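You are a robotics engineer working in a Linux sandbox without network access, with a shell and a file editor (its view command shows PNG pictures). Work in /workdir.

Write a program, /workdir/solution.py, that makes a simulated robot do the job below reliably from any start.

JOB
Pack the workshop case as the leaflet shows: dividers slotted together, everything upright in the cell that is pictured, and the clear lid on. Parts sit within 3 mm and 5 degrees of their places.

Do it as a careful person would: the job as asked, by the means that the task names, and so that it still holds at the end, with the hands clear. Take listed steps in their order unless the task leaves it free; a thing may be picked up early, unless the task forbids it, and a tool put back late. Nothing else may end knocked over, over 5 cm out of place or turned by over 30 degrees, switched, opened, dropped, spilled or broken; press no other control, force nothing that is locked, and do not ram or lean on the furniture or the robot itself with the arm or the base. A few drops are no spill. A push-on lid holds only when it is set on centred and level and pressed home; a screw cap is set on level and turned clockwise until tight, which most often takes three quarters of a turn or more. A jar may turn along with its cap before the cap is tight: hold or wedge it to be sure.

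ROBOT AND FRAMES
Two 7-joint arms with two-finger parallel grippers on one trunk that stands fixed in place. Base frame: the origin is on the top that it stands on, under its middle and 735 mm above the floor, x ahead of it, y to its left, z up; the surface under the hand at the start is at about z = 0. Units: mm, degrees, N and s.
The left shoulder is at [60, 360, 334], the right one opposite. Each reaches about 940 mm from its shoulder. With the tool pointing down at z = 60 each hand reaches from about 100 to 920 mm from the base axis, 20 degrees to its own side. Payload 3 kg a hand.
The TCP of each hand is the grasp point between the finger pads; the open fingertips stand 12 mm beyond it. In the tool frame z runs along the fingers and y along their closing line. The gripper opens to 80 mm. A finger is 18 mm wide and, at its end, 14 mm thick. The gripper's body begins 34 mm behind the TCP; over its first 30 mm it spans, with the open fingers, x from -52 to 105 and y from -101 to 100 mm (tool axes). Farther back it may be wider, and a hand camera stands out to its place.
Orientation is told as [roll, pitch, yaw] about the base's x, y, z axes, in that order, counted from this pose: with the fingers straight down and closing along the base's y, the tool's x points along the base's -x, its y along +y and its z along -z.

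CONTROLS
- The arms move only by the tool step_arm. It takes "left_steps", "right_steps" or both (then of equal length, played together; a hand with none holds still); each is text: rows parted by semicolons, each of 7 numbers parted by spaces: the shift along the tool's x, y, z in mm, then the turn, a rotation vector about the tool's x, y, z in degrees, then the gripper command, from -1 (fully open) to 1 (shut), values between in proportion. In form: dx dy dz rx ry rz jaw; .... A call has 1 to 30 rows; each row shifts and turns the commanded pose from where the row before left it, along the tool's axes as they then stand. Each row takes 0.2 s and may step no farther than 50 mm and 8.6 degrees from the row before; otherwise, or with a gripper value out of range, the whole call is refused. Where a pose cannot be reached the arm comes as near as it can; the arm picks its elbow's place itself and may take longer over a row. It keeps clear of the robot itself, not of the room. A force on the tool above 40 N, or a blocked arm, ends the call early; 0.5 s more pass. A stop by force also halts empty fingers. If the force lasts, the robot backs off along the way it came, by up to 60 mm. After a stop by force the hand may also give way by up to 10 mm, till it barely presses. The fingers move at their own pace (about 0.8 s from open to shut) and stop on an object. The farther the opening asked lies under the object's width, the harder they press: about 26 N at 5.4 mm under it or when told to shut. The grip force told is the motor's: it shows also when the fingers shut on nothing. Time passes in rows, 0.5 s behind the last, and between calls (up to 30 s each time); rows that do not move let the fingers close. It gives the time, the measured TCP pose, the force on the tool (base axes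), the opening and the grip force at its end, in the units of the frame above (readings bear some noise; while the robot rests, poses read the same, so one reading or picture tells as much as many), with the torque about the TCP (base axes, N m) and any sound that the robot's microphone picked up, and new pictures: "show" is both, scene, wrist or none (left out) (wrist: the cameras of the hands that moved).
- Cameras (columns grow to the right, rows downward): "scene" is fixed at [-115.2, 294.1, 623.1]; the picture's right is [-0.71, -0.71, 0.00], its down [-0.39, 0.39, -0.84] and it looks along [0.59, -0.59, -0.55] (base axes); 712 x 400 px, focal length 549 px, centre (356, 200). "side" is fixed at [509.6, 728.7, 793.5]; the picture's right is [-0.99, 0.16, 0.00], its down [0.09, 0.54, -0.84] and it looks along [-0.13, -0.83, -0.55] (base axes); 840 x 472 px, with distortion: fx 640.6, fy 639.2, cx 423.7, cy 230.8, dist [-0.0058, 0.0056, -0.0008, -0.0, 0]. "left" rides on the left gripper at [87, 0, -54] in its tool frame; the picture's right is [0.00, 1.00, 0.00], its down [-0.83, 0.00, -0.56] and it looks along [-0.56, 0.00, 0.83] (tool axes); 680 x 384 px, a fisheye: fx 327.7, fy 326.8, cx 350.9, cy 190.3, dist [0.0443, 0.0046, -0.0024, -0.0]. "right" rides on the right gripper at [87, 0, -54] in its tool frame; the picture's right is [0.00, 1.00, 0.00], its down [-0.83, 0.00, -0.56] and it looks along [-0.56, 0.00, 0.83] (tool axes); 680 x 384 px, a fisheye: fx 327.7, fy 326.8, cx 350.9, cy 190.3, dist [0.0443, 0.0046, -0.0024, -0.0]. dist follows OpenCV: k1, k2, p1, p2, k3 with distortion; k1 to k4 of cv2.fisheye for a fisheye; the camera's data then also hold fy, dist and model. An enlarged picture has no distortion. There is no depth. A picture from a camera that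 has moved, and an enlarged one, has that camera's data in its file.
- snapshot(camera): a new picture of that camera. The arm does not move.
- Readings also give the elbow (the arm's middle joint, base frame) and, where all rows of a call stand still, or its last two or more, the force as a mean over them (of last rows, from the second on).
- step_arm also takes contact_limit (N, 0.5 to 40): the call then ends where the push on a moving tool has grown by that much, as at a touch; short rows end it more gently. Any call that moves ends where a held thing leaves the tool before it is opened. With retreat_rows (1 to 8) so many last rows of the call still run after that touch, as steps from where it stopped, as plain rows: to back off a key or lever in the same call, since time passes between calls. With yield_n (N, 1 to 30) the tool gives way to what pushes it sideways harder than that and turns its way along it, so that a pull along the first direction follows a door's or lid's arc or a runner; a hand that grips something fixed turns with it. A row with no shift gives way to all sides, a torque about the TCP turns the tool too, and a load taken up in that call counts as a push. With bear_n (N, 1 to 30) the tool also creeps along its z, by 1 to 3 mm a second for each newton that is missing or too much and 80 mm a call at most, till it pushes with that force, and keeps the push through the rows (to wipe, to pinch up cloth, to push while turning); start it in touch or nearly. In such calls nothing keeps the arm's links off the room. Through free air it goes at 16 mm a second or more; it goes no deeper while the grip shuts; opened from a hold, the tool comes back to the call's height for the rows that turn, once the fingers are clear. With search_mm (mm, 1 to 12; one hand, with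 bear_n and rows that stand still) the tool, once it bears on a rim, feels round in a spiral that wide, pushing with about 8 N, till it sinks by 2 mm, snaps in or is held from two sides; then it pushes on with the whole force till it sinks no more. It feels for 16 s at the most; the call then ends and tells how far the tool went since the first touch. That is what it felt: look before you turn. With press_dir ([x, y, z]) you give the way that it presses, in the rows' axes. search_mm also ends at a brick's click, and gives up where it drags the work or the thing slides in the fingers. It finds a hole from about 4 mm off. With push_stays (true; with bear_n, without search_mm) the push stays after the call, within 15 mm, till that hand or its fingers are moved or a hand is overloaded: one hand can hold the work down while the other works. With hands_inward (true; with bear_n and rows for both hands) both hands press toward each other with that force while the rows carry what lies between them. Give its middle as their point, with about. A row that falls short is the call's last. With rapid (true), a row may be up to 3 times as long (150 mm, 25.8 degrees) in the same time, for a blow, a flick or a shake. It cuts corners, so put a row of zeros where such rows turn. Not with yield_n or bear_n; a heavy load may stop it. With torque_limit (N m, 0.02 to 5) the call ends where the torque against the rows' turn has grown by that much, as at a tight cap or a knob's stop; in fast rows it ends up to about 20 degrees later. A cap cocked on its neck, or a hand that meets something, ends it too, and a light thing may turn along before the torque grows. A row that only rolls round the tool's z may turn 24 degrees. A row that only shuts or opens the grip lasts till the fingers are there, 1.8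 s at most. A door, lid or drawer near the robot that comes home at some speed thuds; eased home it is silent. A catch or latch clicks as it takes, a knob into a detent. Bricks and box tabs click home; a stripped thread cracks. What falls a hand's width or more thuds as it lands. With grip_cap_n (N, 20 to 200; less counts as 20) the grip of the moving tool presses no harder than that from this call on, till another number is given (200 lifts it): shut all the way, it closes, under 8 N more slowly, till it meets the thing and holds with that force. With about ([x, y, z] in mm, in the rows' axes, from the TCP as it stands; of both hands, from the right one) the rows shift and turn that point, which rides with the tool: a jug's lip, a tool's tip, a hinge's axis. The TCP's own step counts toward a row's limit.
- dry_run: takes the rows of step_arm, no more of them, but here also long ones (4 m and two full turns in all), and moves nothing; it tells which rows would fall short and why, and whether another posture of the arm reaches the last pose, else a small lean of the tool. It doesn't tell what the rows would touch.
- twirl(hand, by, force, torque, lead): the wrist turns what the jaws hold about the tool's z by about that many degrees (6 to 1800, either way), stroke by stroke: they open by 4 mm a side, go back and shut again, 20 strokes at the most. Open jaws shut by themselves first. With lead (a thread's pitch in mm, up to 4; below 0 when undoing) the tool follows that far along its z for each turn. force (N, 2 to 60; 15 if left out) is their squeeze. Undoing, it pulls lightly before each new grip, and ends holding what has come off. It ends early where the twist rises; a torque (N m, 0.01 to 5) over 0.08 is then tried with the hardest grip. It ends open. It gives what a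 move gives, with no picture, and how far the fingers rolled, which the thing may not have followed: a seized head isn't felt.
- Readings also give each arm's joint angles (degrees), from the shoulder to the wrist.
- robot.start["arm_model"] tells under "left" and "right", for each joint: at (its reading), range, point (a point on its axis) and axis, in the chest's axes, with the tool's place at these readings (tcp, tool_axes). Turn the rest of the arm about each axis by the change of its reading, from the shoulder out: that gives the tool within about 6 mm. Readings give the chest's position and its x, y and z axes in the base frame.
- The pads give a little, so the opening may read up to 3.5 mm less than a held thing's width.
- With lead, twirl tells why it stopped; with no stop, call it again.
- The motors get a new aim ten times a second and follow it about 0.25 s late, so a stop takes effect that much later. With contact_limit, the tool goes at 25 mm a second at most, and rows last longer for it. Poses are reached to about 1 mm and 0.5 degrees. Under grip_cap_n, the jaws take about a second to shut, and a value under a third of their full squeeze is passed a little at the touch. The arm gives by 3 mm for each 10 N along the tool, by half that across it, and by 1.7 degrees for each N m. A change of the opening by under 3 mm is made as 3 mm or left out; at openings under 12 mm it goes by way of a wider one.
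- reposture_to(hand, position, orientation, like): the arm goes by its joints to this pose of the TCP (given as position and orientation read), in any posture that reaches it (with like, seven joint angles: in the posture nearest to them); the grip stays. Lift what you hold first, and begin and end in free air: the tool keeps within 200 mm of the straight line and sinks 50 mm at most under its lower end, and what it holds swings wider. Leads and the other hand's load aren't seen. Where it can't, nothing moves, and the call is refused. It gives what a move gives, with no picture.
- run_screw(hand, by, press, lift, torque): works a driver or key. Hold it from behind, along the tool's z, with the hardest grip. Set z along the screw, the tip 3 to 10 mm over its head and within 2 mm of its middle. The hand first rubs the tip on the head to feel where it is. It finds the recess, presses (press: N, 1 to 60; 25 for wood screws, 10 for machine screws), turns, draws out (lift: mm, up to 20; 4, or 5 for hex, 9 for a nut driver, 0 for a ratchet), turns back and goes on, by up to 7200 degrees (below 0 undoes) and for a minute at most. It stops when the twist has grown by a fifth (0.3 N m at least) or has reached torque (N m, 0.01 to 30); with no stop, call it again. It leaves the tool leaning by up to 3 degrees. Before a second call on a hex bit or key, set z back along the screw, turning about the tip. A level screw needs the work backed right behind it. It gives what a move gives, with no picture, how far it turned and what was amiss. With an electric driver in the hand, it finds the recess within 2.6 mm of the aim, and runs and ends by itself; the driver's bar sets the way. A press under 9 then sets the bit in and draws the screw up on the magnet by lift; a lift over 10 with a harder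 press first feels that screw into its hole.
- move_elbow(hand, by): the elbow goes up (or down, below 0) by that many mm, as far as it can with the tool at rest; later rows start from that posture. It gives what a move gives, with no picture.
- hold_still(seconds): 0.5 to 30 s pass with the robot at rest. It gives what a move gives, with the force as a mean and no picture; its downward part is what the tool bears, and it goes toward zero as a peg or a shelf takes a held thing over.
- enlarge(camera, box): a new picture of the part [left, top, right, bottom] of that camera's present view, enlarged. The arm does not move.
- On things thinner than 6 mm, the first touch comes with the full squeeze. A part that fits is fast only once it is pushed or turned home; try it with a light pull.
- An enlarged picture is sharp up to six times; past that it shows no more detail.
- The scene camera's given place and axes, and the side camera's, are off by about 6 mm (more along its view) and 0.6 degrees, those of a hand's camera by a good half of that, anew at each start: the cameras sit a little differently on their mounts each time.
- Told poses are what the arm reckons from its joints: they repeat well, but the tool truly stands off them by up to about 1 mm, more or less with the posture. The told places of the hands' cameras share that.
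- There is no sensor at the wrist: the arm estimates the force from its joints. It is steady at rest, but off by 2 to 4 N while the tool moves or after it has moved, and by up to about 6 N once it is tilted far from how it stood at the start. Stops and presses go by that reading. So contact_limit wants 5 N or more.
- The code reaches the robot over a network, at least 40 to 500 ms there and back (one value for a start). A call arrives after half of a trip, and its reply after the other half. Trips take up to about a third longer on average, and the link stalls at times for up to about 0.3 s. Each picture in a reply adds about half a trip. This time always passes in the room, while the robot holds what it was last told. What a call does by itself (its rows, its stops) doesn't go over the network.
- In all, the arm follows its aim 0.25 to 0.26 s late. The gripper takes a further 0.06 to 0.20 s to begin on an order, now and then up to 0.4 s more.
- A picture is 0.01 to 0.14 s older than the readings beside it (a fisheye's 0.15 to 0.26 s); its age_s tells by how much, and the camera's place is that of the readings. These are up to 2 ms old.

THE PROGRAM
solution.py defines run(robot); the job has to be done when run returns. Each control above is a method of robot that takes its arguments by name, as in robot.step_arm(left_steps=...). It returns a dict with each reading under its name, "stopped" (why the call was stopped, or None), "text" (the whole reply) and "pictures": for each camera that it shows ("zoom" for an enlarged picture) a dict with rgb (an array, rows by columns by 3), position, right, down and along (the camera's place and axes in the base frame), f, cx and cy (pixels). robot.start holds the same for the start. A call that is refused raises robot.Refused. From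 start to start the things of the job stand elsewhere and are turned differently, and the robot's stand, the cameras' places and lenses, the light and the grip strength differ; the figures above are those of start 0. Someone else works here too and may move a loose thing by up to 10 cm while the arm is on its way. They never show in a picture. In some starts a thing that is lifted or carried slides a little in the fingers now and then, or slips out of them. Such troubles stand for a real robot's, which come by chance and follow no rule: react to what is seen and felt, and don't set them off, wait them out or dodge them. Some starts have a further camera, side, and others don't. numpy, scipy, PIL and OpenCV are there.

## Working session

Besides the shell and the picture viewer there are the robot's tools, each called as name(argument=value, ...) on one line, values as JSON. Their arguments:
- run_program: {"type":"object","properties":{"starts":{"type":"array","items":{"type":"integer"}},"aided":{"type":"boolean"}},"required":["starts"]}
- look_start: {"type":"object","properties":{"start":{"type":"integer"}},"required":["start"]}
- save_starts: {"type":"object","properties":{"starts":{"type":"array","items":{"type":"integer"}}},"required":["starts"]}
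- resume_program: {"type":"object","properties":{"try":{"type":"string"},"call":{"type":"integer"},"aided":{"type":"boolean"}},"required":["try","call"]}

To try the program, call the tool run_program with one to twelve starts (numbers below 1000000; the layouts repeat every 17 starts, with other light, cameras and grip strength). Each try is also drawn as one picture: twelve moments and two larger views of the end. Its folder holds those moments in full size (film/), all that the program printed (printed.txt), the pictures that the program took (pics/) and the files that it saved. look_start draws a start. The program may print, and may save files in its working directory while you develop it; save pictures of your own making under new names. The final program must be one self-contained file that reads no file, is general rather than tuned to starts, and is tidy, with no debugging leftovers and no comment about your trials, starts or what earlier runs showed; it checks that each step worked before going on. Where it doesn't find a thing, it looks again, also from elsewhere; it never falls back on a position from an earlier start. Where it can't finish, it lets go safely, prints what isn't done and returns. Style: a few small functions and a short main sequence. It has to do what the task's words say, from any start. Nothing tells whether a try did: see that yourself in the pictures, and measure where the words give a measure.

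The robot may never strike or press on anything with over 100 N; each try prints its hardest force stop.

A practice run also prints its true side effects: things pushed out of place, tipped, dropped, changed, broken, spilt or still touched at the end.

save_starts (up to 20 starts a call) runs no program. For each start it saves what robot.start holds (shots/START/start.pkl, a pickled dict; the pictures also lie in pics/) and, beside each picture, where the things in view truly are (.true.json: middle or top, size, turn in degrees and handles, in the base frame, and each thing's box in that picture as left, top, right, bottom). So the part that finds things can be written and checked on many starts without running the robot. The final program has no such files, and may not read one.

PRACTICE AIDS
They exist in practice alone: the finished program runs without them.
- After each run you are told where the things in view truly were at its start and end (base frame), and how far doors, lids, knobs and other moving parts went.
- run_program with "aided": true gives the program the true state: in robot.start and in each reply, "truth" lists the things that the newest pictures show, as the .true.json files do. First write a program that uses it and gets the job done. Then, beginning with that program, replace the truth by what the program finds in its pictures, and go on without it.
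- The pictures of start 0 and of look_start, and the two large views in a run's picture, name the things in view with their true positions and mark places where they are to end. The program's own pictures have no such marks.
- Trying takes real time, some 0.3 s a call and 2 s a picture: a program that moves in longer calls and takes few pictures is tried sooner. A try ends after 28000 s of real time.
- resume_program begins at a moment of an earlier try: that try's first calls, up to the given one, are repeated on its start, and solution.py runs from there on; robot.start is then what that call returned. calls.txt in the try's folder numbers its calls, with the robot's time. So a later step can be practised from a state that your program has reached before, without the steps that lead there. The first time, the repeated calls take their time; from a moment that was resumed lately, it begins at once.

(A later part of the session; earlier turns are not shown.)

```bash
cd /workdir && cat src/1_things.py src/3_arm.py
```

```text
"""Pack the workshop case as its leaflet shows.

Lengths are in mm, angles in degrees, poses are 4x4 matrices in the base frame.
Things are found by fitting their outlines to pictures from the hand cameras.
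"""
from collections import namedtuple
from copy import copy
from itertools import chain, islice, permutations, product
from operator import itemgetter

import cv2
import numpy as np
from numpy.linalg import inv, norm
from scipy import fft
from scipy.ndimage import gaussian_filter1d
from scipy.optimize import least_squares
from scipy.spatial.transform import Rotation

BOARD = 8           # height of the work board
WALL = -700         # y of the wall to the right
CASE_DEPTH = 28     # from the case's rim down to its floor
PITCH = 56          # from one cell to the next
CASE_DISTANCE = 285  # nearer to the robot than this, the hands hardly get at the case
DOWN = np.diag([-1., 1., -1., 1.])
DICE = np.random.default_rng(0)


class Trouble(Exception):
    """A step did not work."""


# ---------------------------------------------------------------- geometry

def frame(x=0, y=0, z=0, roll=0, lean=0, yaw=0):
    pose = np.eye(4)
    pose[:3, :3] = Rotation.from_euler('xyz', [roll, lean, yaw], degrees=True).as_matrix()
    pose[:3, 3] = x, y, z
    return pose


def figures(pose):
    """The six numbers from which frame() builds this pose."""
    return np.r_[pose[:3, 3], Rotation.from_matrix(pose[:3, :3]).as_euler('xyz', degrees=True)]


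def apply(pose, points):
    return points @ np.swapaxes(pose[..., :3, :3], -1, -2) + pose[..., None, :3, 3]


def raised(pose, by):
    return frame(z=by) @ pose


def backed(tool, by):
    """The tool's pose so far back along the steepest line that runs between its fingers."""
    up = np.cross(tool[:3, 1], np.cross((0, 0, 1), tool[:3, 1]))
    return frame(*by * up / norm(up)) @ tool


def slant(pose):
    return np.degrees(np.arccos(np.clip(pose[2, 2], -1, 1)))


QUARTER_TURNS = np.array([frame(0, 0, 0, roll, lean, yaw) for yaw in range(0, 360, 90)
                          for roll, lean in ((0, 0), (90, 0), (180, 0), (270, 0), (0, 90), (0, 270))])


# ---------------------------------------------------------------- things

def line(start, end, normal, count):
    """Points of an edge, each with the direction that leads off the thing's face."""
    share = (np.arange(count)[:, None] + .5) / count
    return np.c_[(1 - share) * start + share * end, np.tile(normal, (count, 1))]


def rectangle(length, width, x=0, z=0, out=1, spacing=3):
    a, b = length / 2, width / 2
    along, across = max(3, int(length / spacing)), max(3, int(width / spacing))
    keep = min(a - 1.5, a * .95), max(b - 1.5, b * .5)
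    return np.vstack([edge for s in (-1, 1) for edge in (
        line((x - keep[0], s * b, z), (x + keep[0], s * b, z), (0, s * out, 0), along),
        line((x + s * a, -keep[1], z), (x + s * a, keep[1], z), (s * out, 0, 0), across))])


def circle(diameter, out=1, start=0, end=360):
    angle = np.radians(np.arange(start + 3, end, 6))
    radial = np.c_[np.cos(angle), np.sin(angle), 0 * angle]
    return np.c_[radial * diameter / 2, radial * out]


def surface(size, drum=False):
    """A skin all over a box or a drum.

    Each row: a point, its outward direction times its share, and how it shows the thing's own colour and white.
    """
    faces = []
    for axis, side in product(range(3), (-1, 1)):
        ticks = [(np.arange(n) + .5) / n - .5 for n in np.maximum(np.array(size) // 5, 2)]
        ticks[axis] = side / 2
        spots = np.stack(np.meshgrid(*ticks), -1).reshape(-1, 3)
        normals = np.tile(np.eye(3)[axis] * side * np.prod(size) / size[axis] / len(spots), (len(spots), 1))
        if drum and axis < 2:
            angle = np.pi / 2 * (axis + 1 - side + spots[:, 1 - axis])
            spots[:, :2] = np.c_[np.cos(angle), np.sin(angle)] / 2
            normals[:, :2] = spots[:, :2] * norm(normals[0]) * np.pi / 2
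        face = np.c_[(spots - (0, 0, .5)) * size, normals / 2000, np.tile((1, 0), (len(spots), 1))]
        faces.append(face[norm(spots[:, :2], axis=1) < (.51 if drum else 1)])
    return np.vstack(faces)


def seam(edges, weight=1):
    """A skin along the edges of a level face: just inside it has the thing's colour, just outside it has not."""
    return np.vstack([np.c_[edges[:, :3] + out * edges[:, 3:],
                            np.tile((0, 0, weight / len(edges), colour, 0), (len(edges), 1))]
                      for out, colour in ((-1.3, 1), (1.3, -1.15))])


def hue(degrees, saturation):
    """A tint: turns a picture into a map in which faces of this colour are bright."""
    def tint(rgb):
        h, s, v = cv2.split(cv2.cvtColor(rgb, cv2.COLOR_RGB2HSV))
        off = np.abs((h - degrees + 180) % 360 - 180)
        return v * np.clip(2 - off / 14, 0, 1) * np.clip(5 * s / saturation - 3, 0, 1)
    return tint


def blend(*weights):
    return lambda rgb: rgb @ np.float32(weights)


def brightness(rgb):
    return rgb.max(-1)


WOOD, GREEN = blend(1, .3, -.3), hue(147, .68)


class Thing:
    """A rigid thing. Its pose is the middle of its top, with x along its length.

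    tint, edges: how it is found when it stands upright; skin: how it is found when it has fallen.
    symmetry: the least turn after which it is the same again.
    blocks: its solid parts as (x, y, length, width, top, corner radius, slope).
    offsets, depths, turns: where along it, how far down and in which directions it may be gripped.
    """
    pose = place = flat = None
    astray = False      # it has fallen, or is not known to stand upright
    sheet = False       # it is so low that the fingertips have to go down to what it lies on
    poise = .01         # how much it speaks for a pose that the right side is up

    def __init__(self, name, size, tint, edges, symmetry, skin=None, blocks=None, offsets=(0,), depths=(12,)):
        self.name, self.size, self.tint, self.edges, self.skin = name, size, tint, edges, skin
        self.symmetry, self.round, self.coloured = symmetry, symmetry < 90, symmetry <= 90
        self.blocks = blocks or [(0, 0, *size[:2], 0, size[0] / 2 * self.round, 0)]
        self.width, self.thin, self.small = self.blocks[0][3], min(size) == 3, size[0] < 60
        self.offsets, self.depths = offsets, depths
        self.turns = np.arange(0, 360, min(symmetry, 90) if self.small else 180)
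        self.whole, self.shift = self, frame()

    def corners(self, margin=0):
        """The corners of the top, in the thing's own frame."""
        return np.array([(x * (self.size[0] / 2 + margin), y * (self.size[1] / 2 + margin), self.edges[:, 2].min())
                         for x, y in product((-1, 1), repeat=2)])

    def box(self, pose):
        """What cannot be seen through when the thing has this pose: the pose of its middle, and its size."""
        height = -self.blocks[-1][4] or self.size[2]
        return pose @ frame(z=-height / 2), (*self.blocks[0][2:4], height)

    def at(self, pose):
        """This thing as it would be at another pose."""
        other = copy(self)
        other.pose = pose
        return other

    def extent(self, turn):
        """Its size along the axes of a frame that is turned against it."""
        axes = np.abs(turn[:3, :3].T)
        if self.round:
            axes[:, :2] = norm(axes[:, :2], axis=1, keepdims=True) / 2
        return (axes @ self.size).round(1)

    def stand_in(self, turn, offsets, depths):
        """An upright box that stands for this thing with another side up, to plan a grip with."""
        size = self.extent(turn)
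        other = Thing(self.name, size, self.tint, rectangle(*size[:2]), 360, None, None, offsets, depths)
        other.whole, other.shift = self.whole, frame(z=-self.size[2] / 2) @ turn @ frame(z=size[2] / 2)
        other.small, other.sheet, other.turns = False, self.thin and slant(turn) > 45, np.array([0, 180])
        return other if self.pose is None else other.at(self.pose @ other.shift)


def cell(column, row, top):
    """A pose in the case: columns count from the left, row 1 is the far one, -1 the near one."""
    return frame((column - 1.5) * PITCH, row * PITCH / 2, top - CASE_DEPTH)


def make_case():
    rim = np.vstack([rectangle(232.9, 120.8), rectangle(221, 109, out=-1)])
    walls = [wall for s in (-1, 1) for wall in (
        (0, s * 59.5, 241, 10, 0, 0, 0), (s * 115.5, 0, 10, 129, 0, 0, 0))]
    return Thing('case', (241, 129, 34), WOOD, rim, 180, None, walls + [(0, 0, 241, 129, -CASE_DEPTH, 0, 0)])


def make_divider(name, length, notches, notched_edge, offsets):
    """notched_edge is 1 where the notches are cut into the top edge, -1 where into the bottom edge."""
    def outline(width, count):
        return [edge for s in (-1, 1) for edge in (
            line((-length / 2, s * width / 2, 0), (length / 2, s * width / 2, 0), (0, s, 0), 24),
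            line((s * length / 2, 1 - width / 2, 0), (s * length / 2, width / 2 - 1, 0), (s, 0, 0), count))]

    sides, gaps = rectangle(length, 3), notches if notched_edge > 0 else ()
    edges = [sides[[all(abs(x - gap) > 4 for gap in gaps) for x in sides[:, 0]]]]
    for s in (-1, 1):
        edges.append(line((s * length / 2, -.8, 0), (s * length / 2, .8, 0), (s, 0, 0), 9))
        edges += [line((x - s * 2.1, -.8, -1.2), (x - s * 2.1, .8, -1.2), (s, 0, 0), 3) for x in gaps]
    divider = Thing(name, (length, 3, 28), WOOD, np.vstack(edges), 180, seam(np.vstack(outline(3, 4)), .75),
                    None, offsets, (16,))
    cuts = [line((x - s * 1.7, 2 * notched_edge, 0), (x - s * 1.7, 13 * notched_edge, 0), (s, 0, 0), 3 // len(notches))
            for x, s in product(notches, (-1, 1))]
    divider.flat = divider.stand_in(frame(roll=90), np.arange(length / 2 - 6, 30, -4), (3,))
    divider.flat.skin, divider.flat.turns = seam(np.vstack(outline(28, 10) + cuts)), np.array([0])
    return divider


def make_cube(name, tint):
    return Thing(name, (50, 50, 46), tint, rectangle(49.6, 49.6), 90, surface((50, 50, 46)), None, (0, 8, -8), (14, 9))


def make_tub(name, tint):
    skin = surface((50, 50, 45), drum=True)
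    skin[skin[:, 2] < -9, 6:] = 0, .6
    return Thing(name, (50, 50, 45), tint, circle(49.3), 15, skin, depths=(14, 9))


def make_roll(name, tint):
    edges, skin = np.vstack([circle(49.1), circle(28.6, out=-1)[::2]]), surface((50, 50, 22), drum=True)
    skin[norm(skin[:, :2], axis=1) < 14, 6] = -1
    skin[skin[:, 5] == 0, 6:] = .7
    return Thing(name, (50, 50, 22), tint, edges, 15, skin, depths=(8,))


def make_timer():
    across = np.array([np.cos(np.radians(198)), np.sin(np.radians(198)), 0])
    dial = np.vstack([circle(40), circle(33.4, -1, 96, 192), line((0, 5, 0), (0, 15, 0), (-1, 0, 0), 15),
                      line(5 * across, 15 * across, np.cross(across, (0, 0, 1)), 15)])
    skin = surface((50, 50, 40))
    skin[norm(skin[:, :3], axis=1) < 20, 6:] = 0, 1
    return Thing('timer', (50, 50, 40), blend(0, .5, .5), dial, 360, skin, None, (0, 8, -8), (12, 9))


def make_lid():
    outline = np.vstack([rectangle(79.4, 13.4, spacing=1.5), rectangle(241, 129, z=-24, out=-1, spacing=5)])
    handle, feet = surface((80, 14, 24)), np.pad(list(product((-120, 120), (-64, 64), (-57,))), ((0, 0), (0, 5)))
    lid = Thing('lid', (241, 129, 57), blend(0, -.3, -.7), outline, 180, np.vstack([handle[handle[:, 5] >= 0], feet]),
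                [(0, 0, 80, 14, 0, 0, 0), (0, 0, 241, 129, -24, 0, 0)], (0, 14, 28), (18,))
    lid.poise = .6
    return lid


def make_parts():
    """What goes into the case, in the leaflet's order, each with its place in the case."""
    plan = [
        (make_divider('long divider', 226, (-PITCH, 0, PITCH), 1, (28, -28)), frame()),
        *[(make_divider('short divider', 114, (0,), -1, (24, 30, -28)), frame(x, yaw=90)) for x in (-PITCH, 0, PITCH)],
        (make_cube('pink cube', hue(320, .3)), cell(0, 1, 46)),
        (make_cube('yellow cube', hue(57, .65)), cell(1, 1, 46)),
        (make_cube('green cube', GREEN), cell(2, 1, 46)),
        (make_cube('blue cube', hue(223, .72)), cell(3, 1, 46)),
        (make_tub('pin tub', hue(26, .66)), cell(0, -1, 45)),
        (make_timer(), cell(1, -1, 40)),
        (make_roll('red roll', hue(0, .58)), cell(2, -1, 22)),
        (make_tub('magnet tub', hue(262, .42)), cell(3, -1, 45)),
        (make_roll('green roll', GREEN), cell(2, -1, 44)),
        (make_lid(), frame(z=49))]
    for part, place in plan:
        part.place = place
    return [part for part, _ in plan]


def make_leaflet():
    """The leaflet leans back from its foot, whose middle is its pose; x leads away from the robot."""
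    slope, edges = np.tan(np.radians(70)), []
    for inset, out in ((0, 1), (7, -1), (9, 1)):    # the paper's edge and both sides of a printed line
        edges.append(line((inset / slope, -200, inset), (inset / slope, 200, inset), (-out, 0, 0), 50))
        for z, s in product((25, 55, 85), (-1, 1)):
            y = s * (210 - inset)
            edges.append(line((z / slope - 6, y, z), (z / slope + 6, y, z), (0, s * out, 0), 8))
    return Thing('leaflet', (0, 420, -BOARD), blend(1, .5, -.5), np.vstack(edges), 360, None,
                 [(51, 0, 102, 420, 140, 0, slope), (152, 0, 100, 420, 280, 0, 0)])


def make_room():
    """What never moves: the wall, the right arm's pedestal and the workplace next to this one."""
    room = Thing('room', (0, 0, 0), None, None, 360, None, [
        (400, 0, 1000, 1600, BOARD, 0, 0), (400, WALL - 100, 1000, 200, 2000, 0, 0),
        (60, -360, 204, 204, 500, 102, 0), (400, 213, 500, 400, 115, 0, 0)])
    room.pose = frame()
    return room


# ---------------------------------------------------------------- arms

def hand_points():
    """Points on the hand in the tool frame: x, y, z, the finger they ride on, the room they need."""
    profile = [*product((-9, 0, 9), (12, 8, 4, 0, -6, -12, -17, -21, -25)), *product((-6, -3, 3, 6), (12,))]
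    points = [(x, side * y, z, side, 1.5) for side, (x, z) in product((-1, 1), profile)
              for y in np.linspace(0, np.interp(z, (-25, -6), (26, 14)), 5)]
    shell = [(side * x, y, z) for side in (-1, 1) for x, z in ((19, -34), (30, -52), (30, -95), (20, -135))
             for y in np.linspace(-101, 101, 15)]
    shell += [(x, y, z) for x, z in ((-52, -45), (-52, -80), (-38, -45), (105, -58), (86, -41), (70, -62))
              for y in (-17, 0, 17)]
    shell += [(46 * np.cos(a), 46 * np.sin(a), z) for a in np.radians(range(0, 360, 45))
              for z in (-110, -170, -230, -280)]
    return np.vstack([points, np.c_[shell, np.tile((0, 4), (len(shell), 1))]])


HAND = hand_points()


def headroom(poses, gap, obstacles, caution=1, tips=12):
    """How far the hand could sink from each of these poses before it comes too near to anything.

    The fingers count only as far as tips beyond the grasp point.
    """
    points = apply(poses, np.minimum(HAND[:, :3], (np.inf, np.inf, tips)) + np.outer(HAND[:, 3], (0, gap / 2, 0)))
    margin, room = HAND[:, 4] * caution, np.full(poses.shape[:-2], np.inf)
    for thing in obstacles:
        for block in thing.blocks:
            inside, top = depth_inside(block, thing.pose, points)
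            over = np.where(inside > -margin, points[..., 2] - top - margin * (1 + block[-1]), np.inf)
            room = np.minimum(room, over.min(-1))
    return room


def rows_between(start, end, jaw, step):
    turn = Rotation.from_matrix(start[:3, :3].T @ end[:3, :3]).as_rotvec(degrees=True)
    shift = start[:3, :3].T @ (end[:3, 3] - start[:3, 3])
    count = max(1, int(np.ceil(max(norm(shift) / step, norm(turn) / 8))))
    back = [Rotation.from_rotvec(-turn * i / count, degrees=True) for i in range(count)]
    return [' '.join(f'{v:.3f}' for v in (*b.apply(shift) / count, *turn / count, jaw)) for b in back]


class Arm:
    def __init__(self, robot, side, shoulder, headings, rest, open_air, outlooks, meeting):
        self.robot, self.side, self.headings, self.outlooks = robot, side, headings, outlooks
        self.shoulder, self.rest, self.open_air = np.array(shoulder), rest @ DOWN, np.array(open_air)
        self.meeting = meeting          # where it holds a divider out to the other hand
        self.gap, self.mount, self.calibrated = 80, np.eye(4), False
        self.load = self.grip = None    # the thing held, and its pose in the tool frame
        self.read(robot.start)
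        self.lens = robot.start['pictures'][side]
        self.eye = inv(self.pose) @ camera_pose(self.lens)

    def read(self, reply):
        self.pose = frame(*reply[self.side + '_position'], *reply[self.side + '_orientation']) @ DOWN
        self.opening, self.joints = reply[self.side + '_finger_gap'], reply[self.side + '_joint angles']
        return reply.get('stopped')

    def heading(self, poses):
        """The way the hand leans, counted within the range that its wrist can turn."""
        yaw = np.degrees(np.arctan2(-poses[..., 0, 1], poses[..., 1, 1]))
        middle = np.mean(self.headings)
        return (yaw - middle + 180) % 360 - 180 + middle

    def reaches(self, poses):
        """Whether the wrist can be there: at a distance that the elbow allows, and clear of the other shoulder."""
        axis = poses[..., :3, 2]
        wrist = poses[..., :3, 3] - 207 * axis - self.shoulder
        along = np.sum(wrist * axis, -1)
        stretch = np.hypot(along, norm(wrist - along[..., None] * axis, axis=-1) - 88)
        heading = self.heading(poses)
        clear = norm(wrist - (0, -780 * np.sign(self.shoulder[1]), 0), axis=-1) > 242
        return clear & (stretch > 218) & (stretch < 695) & (heading > self.headings[0]) & (heading < self.headings[1])

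    def move(self, *poses, step=45, **limits):
        """Go straight from pose to pose. Returns why the arm stopped early, or None."""
        poses = self.pose, *poses
        rows = [row for start, end in zip(poses, poses[1:])
                for row in rows_between(start, end, 1 - self.gap / 40, step)]
        for first in range(0, len(rows), 30):
            steps = {self.side + '_steps': ';'.join(rows[first:first + 30])}
            stopped = self.read(self.robot.step_arm(**steps, **limits))
            if stopped:
                return stopped

    def go(self, *poses):
        stopped = self.move(*poses)
        if not stopped and norm((self.pose - poses[-1])[:3, 3]) > 3:    # it was pressing on something at first
            stopped = self.move(poses[-1])
        if self.load and not self.holds():
            raise Trouble(f'the {self.load.name} has left the hand')
        if stopped or norm((self.pose - poses[-1])[:3, 3]) > 6:
            raise Trouble(f'the {self.side} arm did not get where it should: {stopped or "out of reach"}')

    def touch_down(self, goal, further=3):
        """Sink to the goal and a little further, or until something is met. Returns how far above it the tool is."""
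        if not self.move(backed(goal, 8), step=5, contact_limit=7):
            self.move(backed(goal, -further), step=1, contact_limit=7)
        return (self.pose - goal)[2, 3]

    def nearest_clear(self, pose, obstacles):
        """This pose, drawn toward open air until the arm reaches it and touches nothing."""
        for _ in range(60):
            if self.reaches(pose) and headroom(pose, self.opening, obstacles) > 0:
                break
            away = self.open_air - pose[:3, 3]
            pose = frame(*4 * away / (norm(away) + 1e-9)) @ pose
        return pose

    def straighten(self):
        """Bring an elbow that has swung sideways back over the line from the shoulder to the wrist."""
        x, y, z, *angles = figures(self.pose @ DOWN).tolist()
        self.read(self.robot.reposture_to(hand=self.side, position=[x, y, z], orientation=angles,
                                          like=[0, -15, 0, 148, 0, 66, 0]))

    def travel(self, goal, obstacles, height=140):
        """Go up, over and down to the goal; toward the wall, with the elbow upright."""
        if self.side == 'right' and goal[1, 3] < WALL + 250 and abs(self.joints[2]) > 30:
            self.travel(frame(*self.open_air + DICE.uniform(0, 50, 3), lean=20) @ DOWN, obstacles)
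            self.straighten()
        start, end = (np.r_[figures(p @ DOWN)[:5], self.heading(p)] for p in (self.pose, goal))
        start[2], end[2] = max(start[2], height), max(end[2], height)
        count = 2 + int(max(norm((end - start)[:3]) / 44, norm((end - start)[3:]) / 7.5))
        way = [self.nearest_clear(frame(*spot) @ DOWN, obstacles) for spot in np.linspace(start, end, count)]
        self.go(raised(self.pose, np.clip(height - self.pose[2, 3], 0, 45)), *way,
                raised(goal, np.clip(height - goal[2, 3], 0, 25)), goal)

    def set_gap(self, gap):
        self.gap = gap
        self.move(self.pose)
        self.read(self.robot.hold_still(seconds=.5))

    def holds(self):
        return self.opening > .4 * self.load.width

    def grasp(self, thing, pose, grip):
        """Come down on the thing, which has this pose, and close the fingers on it."""
        goal = pose @ grip
        self.go(backed(goal, 45))
        if self.touch_down(goal, 3 * thing.sheet) > (1.8 if thing.sheet else 3):
            self.go(backed(goal, 45))
            raise Trouble(f'something is in the way of the {thing.name}')
        self.set_gap(0)
        self.load, self.grip = thing, inv(self.pose) @ pose
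        self.grip[1, 3] = 0
        if not self.holds():
            raise Trouble(f'the fingers did not close on the {thing.name}')

    def release(self):
        self.set_gap(max(self.load.width + 7, 14))
        self.load = None
        self.go(raised(self.pose, 50))

    def look(self, points, at_load=False):
        """An enlarged picture from the hand's camera that takes in these points."""
        self.read(self.robot.hold_still(seconds=.5))
        local = apply(inv(self.pose @ self.eye), points)
        slopes = np.clip(local[:, :2] / np.maximum(local[:, 2:], 1), -1.6, (1.6, .9))
        half = min(np.ptp(slopes, axis=0).max() * .53 + .1, 1.3)
        x, y = np.clip((slopes.min(0) + slopes.max(0)) / 2, (half - 1.35, -.55), (1.35 - half, .55))
        rays = np.array([(x - half, y), (x, y), (x + half, y)])
        radius = norm(rays, axis=1, keepdims=True) + 1e-9
        u, v = ((self.lens['cx'], self.lens['cy']) + 1.03 * self.lens['f'] * rays * np.arctan(radius) / radius).T
        box = [int(u[0]), int(v[1] - 5), int(u[2]), int(v[1] + 5)]
        hand = [(self.pose @ frame(z=-64), (42, 202, 60))]
        hand += [(self.pose @ frame(0, side * (self.opening / 2 + 10), -11), (18, 19, 46)) for side in (-1, 1)]
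        if self.load and not at_load:
            hand.append(self.load.box(self.pose @ self.grip))
        return View(self.robot.enlarge(camera=self.side, box=box)['pictures']['zoom'], self.mount, hand)
```

```bash
cd /workdir && cat src/2_vision.py src/4_plan.py
```

```text
# ---------------------------------------------------------------- vision

# How far the six figures of a pose may be off when a fit begins.
STANDING = np.array([4, 4, .4, .15, .15, 4])        # a thing on the board
ROUGHLY = np.array([5, 5, 5, 1, 1, 3])              # the same, seen by a camera that is not yet calibrated
HELD = np.array([2, 2, 2, 1, 1, 2])                 # a small part in the fingers
HELD_LEVEL = np.array([1.5, 1, 1, .05, .3, 1])      # a long part in the fingers
LOOSELY = np.array([2, 2, 3, 2, 2, 3])              # a part that was let go in the case


def camera_pose(picture):
    pose = frame(*picture['position'])
    axes = np.c_[picture['right'], picture['down'], picture['along']]
    pose[:3, :3] = Rotation.from_matrix(axes).as_matrix()
    return pose


class View:
    """A picture without distortion, and where its camera stood."""

    def __init__(self, picture, mount, boxes):
        self.camera = camera_pose(picture) @ mount
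        self.rgb = cv2.GaussianBlur(np.float32(picture['rgb']) / 255, (0, 0), .6)
        self.f, self.centre = picture['f'], np.array([picture['cx'], picture['cy']])
        self.free = self.cells_past(boxes)

    def project(self, points):
        """The pixels of these points, and how many pixels a millimetre spans there."""
        local = (points - self.camera[:3, 3]) @ self.camera[:3, :3]
        scale = self.f / np.maximum(local[..., 2], 1)
        return self.centre + local[..., :2] * scale[..., None], scale

    def past(self, boxes, points):
        """Whether the camera sees these points past all the boxes."""
        clear = np.full(points.shape[:-1], True)
        for pose, size in boxes:
            eye, ends = apply(inv(pose), self.camera[None, :3, 3]), apply(inv(pose), points)
            low, high = ((side * np.array(size) - eye) / (ends - eye) for side in (-.5, .5))
            clear &= np.minimum(low, high).max(-1) > np.minimum(np.maximum(low, high).min(-1), 1)
        return clear

    def cells_past(self, boxes):
        """For each cell of 4 x 4 pixels: whether none of these boxes is seen there."""
        rays = (np.mgrid[2:self.rgb.shape[1]:4, 2:self.rgb.shape[0]:4].transpose(1, 2, 0) - self.centre) / self.f
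        free = self.past(boxes, apply(self.camera, 1000 * np.dstack([rays, np.ones(rays.shape[:2])])))
        return np.pad(free[1:-1, 1:-1], 1)

    def shows(self, pixels):
        cells = np.clip(pixels / 4, 0, np.array(self.free.shape) - 1).astype(int)
        return self.free[cells[..., 0], cells[..., 1]]

    def share(self, thing, pose):
        """How much of the thing's outline is in view."""
        return self.shows(self.project(apply(pose, thing.edges[:, :3]))[0]).mean()

    def edges(self, thing, pose, window):
        """Near each edge point of the thing: the innermost place where its face ends."""
        points, normals = apply(pose, thing.edges[:, :3]), thing.edges[:, 3:] @ pose[:3, :3].T
        pixels, scale = self.project(points)
        along = self.project(points + np.cross(pose[:3, 2], normals))[0] - pixels
        along /= norm(along, axis=1, keepdims=True) + 1e-9
        across = along[:, ::-1] * (1, -1)
        across *= np.sign(np.sum((self.project(points + normals)[0] - pixels) * across, 1))[:, None]
        limit = np.clip(window * scale, 1.5, 40)
        steps = np.arange(-limit.max() - 4, limit.max() + 4, .5)
        probes = pixels[:, None] + steps[:, None] * across[:, None]
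        profile = np.mean([sample(self.rgb, probes + k * along[:, None]) for k in (-1.5, 0, 1.5)], 0)
        change, rise = (gaussian_filter1d(p, 1.6, axis=1, order=1) for p in (profile, thing.tint(profile)))
        fall = np.where(np.reshape(thing.coloured, (-1, 1)), norm(change, axis=-1) - .002, -rise)
        before, here, after = fall[:, :-2], fall[:, 1:-1], fall[:, 2:]
        peak = (here >= before) & (here > after) & (np.abs(steps[1:-1]) < limit[:, None])
        peak &= (here > .002) & (here > .35 * np.max(here * peak, axis=1, keepdims=True))
        first = np.arange(len(points)), peak.argmax(1)
        bend = np.minimum((before - 2 * here + after)[first], -1e-9)
        offset = steps[1:-1][first[1]] + .25 * (before - after)[first] / bend
        seen = self.shows(pixels)
        return pixels + offset[:, None] * across, across, seen & peak.any(1), seen


def sample(image, pixels):
    return cv2.remap(image, np.float32(pixels), None, cv2.INTER_LINEAR, borderMode=cv2.BORDER_REPLICATE)


def fit(view, thing, pose, slack, window=3):
    """Fit the thing's edges, starting from pose; slack tells how far each of its figures may be off.

    Returns the pose and its support: the share of the edge points in view that agree with it,
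    among those that run lengthwise or those that run across, whichever is less.
    """
    def gaps(change):
        expected, scale = view.project(apply(pose @ frame(*change[:6]), thing.edges[:, :3]))
        return (np.sum((expected - pixels) * across, 1) + change[6]) / np.minimum(scale, 3)

    def misfit(change):
        gap = gaps(change)[hit] * 5 / window
        return np.r_[np.sign(gap) * np.sqrt(np.log1p(gap ** 2)), 2 * change / slack]

    change, slack = np.zeros(7), np.r_[slack, .3]
    for window in (window, max(window / 2, 1.4), 1.2, .8):
        pixels, across, hit, seen = view.edges(thing, pose @ frame(*change[:6]), window)
        change = least_squares(misfit, change, x_scale=slack, method='lm', max_nfev=150).x
    agree, ends = hit & (np.abs(gaps(change)) < .5), np.abs(thing.edges[:, 3]) > .7
    support = min(agree[group].sum() / max(seen[group].sum(), min(group.sum() / 4, 20)) for group in (ends, ~ends))
    return pose @ frame(*change[:6]), support


def depth_inside(block, pose, points):
    """How far the points lie inside a block's outline, and how high its top is at each."""
    x, y, length, width, top, radius, slope = block
    yaw = np.arctan2(pose[1, 0], pose[0, 0])
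    dx, dy = points[..., 0] - pose[0, 3], points[..., 1] - pose[1, 3]
    u, v = dx * np.cos(yaw) + dy * np.sin(yaw) - x, dy * np.cos(yaw) - dx * np.sin(yaw) - y
    outside = np.hypot(np.maximum(np.abs(u) - length / 2 + radius, 0),
                       np.maximum(np.abs(v) - width / 2 + radius, 0))
    return radius - outside, pose[2, 3] + top + slope * u


def outline_field(views, thing, grid, others):
    """The direction, as a complex number, in which the thing's tint falls off on a level grid."""
    field, nearest = np.zeros(grid.shape[:2], np.complex64), np.full(grid.shape[:2], np.inf)
    for view in views:
        pixels = view.project(grid)[0]
        plan = cv2.GaussianBlur(sample(thing.tint(view.rgb), pixels), (0, 0), .8)
        dx, dy = np.gradient(-plan)
        distance = norm(grid - view.camera[:3, 3], axis=-1)
        better = view.shows(pixels) & (distance < nearest)
        field[better] = ((dx + 1j * dy) / (np.hypot(dx, dy) + .015))[better]
        nearest[better] = distance[better]
    for other in others:
        field[depth_inside((0, 0, *other.size[:2], 0, 0, 0), other.pose, grid)[0] > -3] = 0
    return field


def search(views, thing, middle, span, top, yaws=None, others=()):
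    """The level pose, within span of the middle and at this height, at which the thing's outline matches best."""
    radius = norm(thing.edges[:, :2], axis=1).max()
    if yaws is None:
        yaws = [0] if thing.round else np.arange(0, thing.symmetry, min(5, 90 / radius))
    span = np.broadcast_to(span, 2).astype(int)
    xs, ys = (m + fft.ifftshift(np.arange(n) - n // 2) for m, n in
              zip(middle, [fft.next_fast_len(int(2 * (s + radius + 3))) for s in span]))
    spectra = {}
    for z in np.unique(thing.edges[:, 2]):
        grid = np.stack(np.meshgrid(np.sort(xs), np.sort(ys), top + z, indexing='ij'), -1)[:, :, 0]
        spectra[z] = fft.fft2(fft.ifftshift(outline_field(views, thing, grid, others)))
    allowed = np.outer(np.abs(xs - middle[0]) <= span[0], np.abs(ys - middle[1]) <= span[1])
    best, pose = -np.inf, None
    for yaw in yaws:
        total = 0
        for z, spectrum in spectra.items():
            edges = thing.edges[thing.edges[:, 2] == z]
            points, normals = (edges[:, [0, 3]] + 1j * edges[:, [1, 4]]).T * np.exp(1j * np.radians(yaw))
            kernel = np.zeros_like(spectrum)
            np.add.at(kernel, (np.int_(points.real.round()), np.int_(points.imag.round())), normals)
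            total = total + spectrum * fft.fft2(kernel).conj()
        score = fft.ifft2(total).real * allowed / len(thing.edges)
        i, j = np.unravel_index(score.argmax(), score.shape)
        if score[i, j] > best:
            best, pose = score[i, j], frame(xs[i], ys[j], top, yaw=yaw)
    return pose, best


def evidence(view, thing, wood, lookalikes, greys):
    """How much each pixel speaks for the thing's own colour and for white, with the case's wood as the standard.

    Nothing counts where one of the boxes of lookalikes is seen, and no grey where one of the greys is.
    """
    def vote(seen, boxes, against=-.4):
        cells = np.float32(view.free & view.cells_past(lookalikes + boxes)).T
        return np.where(seen, seen, against) * cv2.resize(cells, seen.shape[::-1], interpolation=cv2.INTER_NEAREST)

    r, g, b = np.moveaxis(view.rgb / wood, -1, 0)
    grey = (b > 1.2 * r) & (b < 2 * g) & (g * g < 1.1 * r * b)
    if thing.thin:
        own = vote(np.clip(5.2 * g - 3.2 * r - 2.2, 0, 1) * (g < 1.27 * r) * (b < 1.19 * g) * (b > .8 * g), [], 0)
    elif thing.coloured:
        rgb = np.dstack([1.12 * r, g, .77 * b])
        own = vote(thing.tint(rgb) > .5 * brightness(rgb), [])
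    else:
        own = vote(grey & (g < .8), greys)
    return np.float32(np.dstack([own, vote(grey & (g > .75), greys) * thing.skin[:, 7].any()]))


def guesses(view, votes, count=7000):
    """Random poses, roughly level, that lie behind the pixels which speak for a thing."""
    spots = np.argwhere(votes.max(-1) > .5)[:, ::-1]
    pixels = DICE.choice(spots, count) if len(spots) else np.tile(view.centre, (count, 1))
    rays = np.c_[(pixels - view.centre) / view.f, np.ones(count)] @ view.camera[:3, :3].T
    poses = np.tile(np.eye(4), (count, 1, 1))
    heights = DICE.uniform(BOARD, 80, (count, 1))
    poses[:, :3, 3] = view.camera[:3, 3] + rays * (heights - view.camera[2, 3]) / rays[:, 2:]
    angles = np.c_[DICE.normal(0, .25, (count, 2)), DICE.uniform(0, 2 * np.pi, count)]
    poses[:, :3, :3] = Rotation.from_euler('xyz', angles).as_matrix()
    return poses


def climb(rate, poses, keep, size, step):
    """Take the best poses and improve each by random changes that move a thing of this size by about a step."""
    scores = np.hstack([rate(poses[first:first + 600]) for first in range(0, len(poses), 600)])
    tries = 600 // keep
    best = np.argsort(-scores)[:keep]
    poses, scores = poses[best], scores[best]
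    reach = np.r_[1 + np.divide(size, 100), 2 / np.hypot(np.roll(size, 1), np.roll(size, 2))]
    for _ in range(25):
        moves = DICE.normal(size=(keep * tries, 6)) * DICE.uniform(.1, 1.5, (keep * tries, 1)) * step * reach
        changes = np.tile(np.eye(4), (len(moves), 1, 1))
        changes[:, :3, 3], changes[:, :3, :3] = moves[:, :3], Rotation.from_rotvec(moves[:, 3:]).as_matrix()
        new = np.repeat(poses, tries, 0) @ changes
        new_scores = rate(new)
        best = new_scores.reshape(keep, tries).argmax(1) + tries * np.arange(keep)
        better = new_scores[best] > scores
        poses[better], scores[better] = new[best][better], new_scores[best][better]
    return poses, scores


def hunt(views, maps, thing, area):
    """The pose, with any side up, at which the thing's skin agrees best with the evidence, and how well it does."""
    def rate(poses):
        poses = np.float32(poses)
        points, normals = apply(poses, skin[:, :3]), skin[:, 3:6] @ np.swapaxes(poses[:, :3, :3], 1, 2)
        total = 0
        for view, votes in zip(views, blurred):
            toward = np.float32(view.camera[:3, 3] - poses[:, :3, 3])
            facing = np.maximum(normals @ (toward / norm(toward, axis=1, keepdims=True))[..., None], 0)
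            total = total + np.sum(facing * skin[:, 6:] * sample(votes, view.project(points)[0]), (1, 2))
        outside = norm(poses[:, :2, 3] - np.clip(poses[:, :2, 3], area[0] - 25, area[1] + 25), axis=1)
        sunken = np.maximum(BOARD - points[..., 2].min(1), 0)
        return total / len(views) + thing.poise * (poses[:, 2, 2] - 1) - .02 * (outside + sunken)

    middle = (thing.skin[:, :3].min(0) + thing.skin[:, :3].max(0)) / 2
    skin = np.float32(thing.skin - np.r_[middle, np.zeros(5)])
    poses = np.vstack([guesses(view, votes) for view, votes in zip(views, maps)])
    for step, keep in ((6, 600), (4, 200), (2.5, 60), (1.5, 20), (.8, 8), (.4, 3)):
        blurred = [cv2.GaussianBlur(votes, (0, 0), .4 * step * view.f / view.camera[2, 3])
                   for view, votes in zip(views, maps)]
        if keep in (60, 8):
            poses = (poses[:, None] @ QUARTER_TURNS).reshape(-1, 4, 4)
        poses, scores = climb(rate, poses, keep, thing.box(frame())[1], step)
    return poses[scores.argmax()] @ frame(*-middle), scores.max()


# ---------------------------------------------------------------- planning

Plan = namedtuple('Plan', 'arm grip twist gap')


def grip_pose(lean, offset, depth):
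    """The tool in a thing's frame, with the fingertips reaching depth below its top."""
    tip = 12 * np.cos(np.radians(lean)) + 9 * np.sin(np.radians(lean))
    return frame(offset, 0, tip - depth, lean=lean) @ DOWN


def out_of_reach(arm, poses, rise=55):
    """No cost for poses that the arm reaches and can rise from, an endless one for the others."""
    return np.where(arm.reaches(poses) & arm.reaches(raised(poses, rise)), 0, np.inf)


def drop_heights(thing, target, grips, obstacles, slack=0):
    """How far above the target the fingers have to let go so as to touch nothing. Only a cell guides a part down."""
    drop = np.maximum(-headroom(target @ grips, thing.width + 9, obstacles), 0)
    guided = thing.small and target[2, 3] - thing.size[2] > BOARD + 4
    return np.where(drop - slack < (CASE_DEPTH + 4 if guided else 1 if thing is thing.whole else 7), drop, np.inf)


def plan_grip(arms, thing, start, target, obstacles, variety=0):
    """The arm and the grip with which the thing is best taken at start to be left at the target, or None.

    With variety, a grip that is a little worse may be chosen: another one than that which did not work.
    """
    ways = np.array(list(product(range(0, 53, 4), thing.offsets, thing.depths)))
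    grips = np.array([frame(yaw=yaw) for yaw in thing.turns])[:, None] @ [grip_pose(*way) for way in ways]
    approaches = [(0, 12), (0, 6)]    # how far the hand is turned from the thing, and the fingers' play
    if thing.small and not thing.round:
        approaches += [(-7, 12), (7, 12)]
    picks = np.array([start @ frame(yaw=twist) @ grips for twist, _ in approaches])
    places = target @ grips

    tips = 7 if thing.sheet else 12
    pick_cost = np.array([
        np.where(headroom(poses, thing.width + play, obstacles, 1, tips) > 1.5, abs(twist) + 12 - play, np.inf)
        + 6 * (headroom(poses, thing.width + play, obstacles, 2.5, tips) < 0)
        for poses, (twist, play) in zip(picks, approaches)])
    place_cost = .3 * drop_heights(thing, target, grips, obstacles) + variety * DICE.random(places.shape[:2])
    place_cost += .25 * np.abs(ways[:, 0] - 16) + .15 * np.abs(ways[:, 1]) + (4 + 10 * thing.thin) * (ways[:, 1] < 0)
    place_cost += 2 * (thing.depths[0] - ways[:, 2])
    same = np.where((thing.turns[:, None] - thing.turns) % thing.symmetry == 0, 0, np.inf)

    best, plan = np.inf, None
    for rank, arm in enumerate(arms):
        cost = ((pick_cost + out_of_reach(arm, picks))[:, :, None] + same[:, :, None] + 25 * rank
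                + place_cost + out_of_reach(arm, places)
                + .03 * np.abs(arm.heading(picks)[:, :, None] - arm.heading(places)))
        if cost.min() < best:
            best, (k, i, _, way) = cost.min(), np.unravel_index(cost.argmin(), cost.shape)
            plan = Plan(arm, grips[i, way], approaches[k][0], thing.width + approaches[k][1])
    return plan


def plan_release(arm, target, obstacles):
    """The turn, of those that leave the held thing the same, in which it is best left at the target,
    and how far above the target it has to be let go; None if it cannot be left there."""
    turns = np.array([frame(yaw=yaw) for yaw in range(0, 360, arm.load.symmetry)])
    poses = target @ turns @ inv(arm.grip)
    drop = drop_heights(arm.load, target, turns @ inv(arm.grip), obstacles, slack=2)
    cost = .3 * drop + out_of_reach(arm, poses, 40) + .03 * np.abs(arm.heading(poses) - arm.heading(arm.pose))
    return (turns[cost.argmin()], drop[cost.argmin()]) if cost.min() < np.inf else None


def stand_ins(part):
    """What to take a fallen part for when it is gripped and set down, the best first.

    A small part may be set on an edge from which it rocks upright, or else on another side than now.
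    """
    if part.thin:
        offsets = np.arange(6 - part.size[0] / 2, part.size[0] / 2 - 5, 4)
        if slant(part.pose) <= 50:
            return [part.stand_in(frame(), offsets, part.depths)]
        return [part.stand_in(frame(roll=90 - roll), offsets, (3 + 28 * np.sin(np.radians(abs(roll))),))
                for roll in (0, figures(part.pose @ frame(roll=90))[3])]
    if not part.small:
        return [part]
    ranked, spins = [], range(0, 90, 15 if part.round else 90)
    for spin, side, tilt in product(spins, QUARTER_TURNS, (0, 15, -15, 28, -28, 40, -40)):
        turn = frame(yaw=spin) @ side @ frame(lean=tilt)
        pose = part.pose @ turn
        if abs(pose[2, 1]) < .55 and slant(pose) < 80 and slant(side) < 135:
            curved = part.round and slant(turn) > 5 and abs(turn[2, 1]) < .5    # where the fingers meet it
            depths = part.extent(turn)[2] / 2 + np.array((5, 0) if curved else (3, -3, -9, -14, -17.5))
            cost = 10 * slant(side) + abs(tilt) + slant(pose) / 2 + 100 * abs(pose[2, 1])
            ranked.append((cost, part.stand_in(turn, (0,), depths[depths > 7 + abs(tilt) / 10])))
    return [stand_in for _, stand_in in sorted(ranked, key=itemgetter(0))]


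def plan_handover(arms, divider, seat, obstacles):
    """For a divider that lies flat: a grip by its edges, and one by its faces for the other hand; or None."""
    for giver, taker in permutations(arms):
        give = plan_grip([giver], divider.flat, divider.pose @ divider.flat.shift, giver.meeting, obstacles)
        if give:
            upright = frame(*giver.meeting[:3, 3], roll=90, yaw=figures(giver.meeting)[5])
            hand = Thing('hand', (44, 134, 0), None, None, 360).at(upright @ frame(give.grip[0, 3], 101, 101, roll=-90))
            take = plan_grip([taker], divider, upright @ inv(divider.flat.shift), seat, [hand, *obstacles])
            if take:
                return give, take
```

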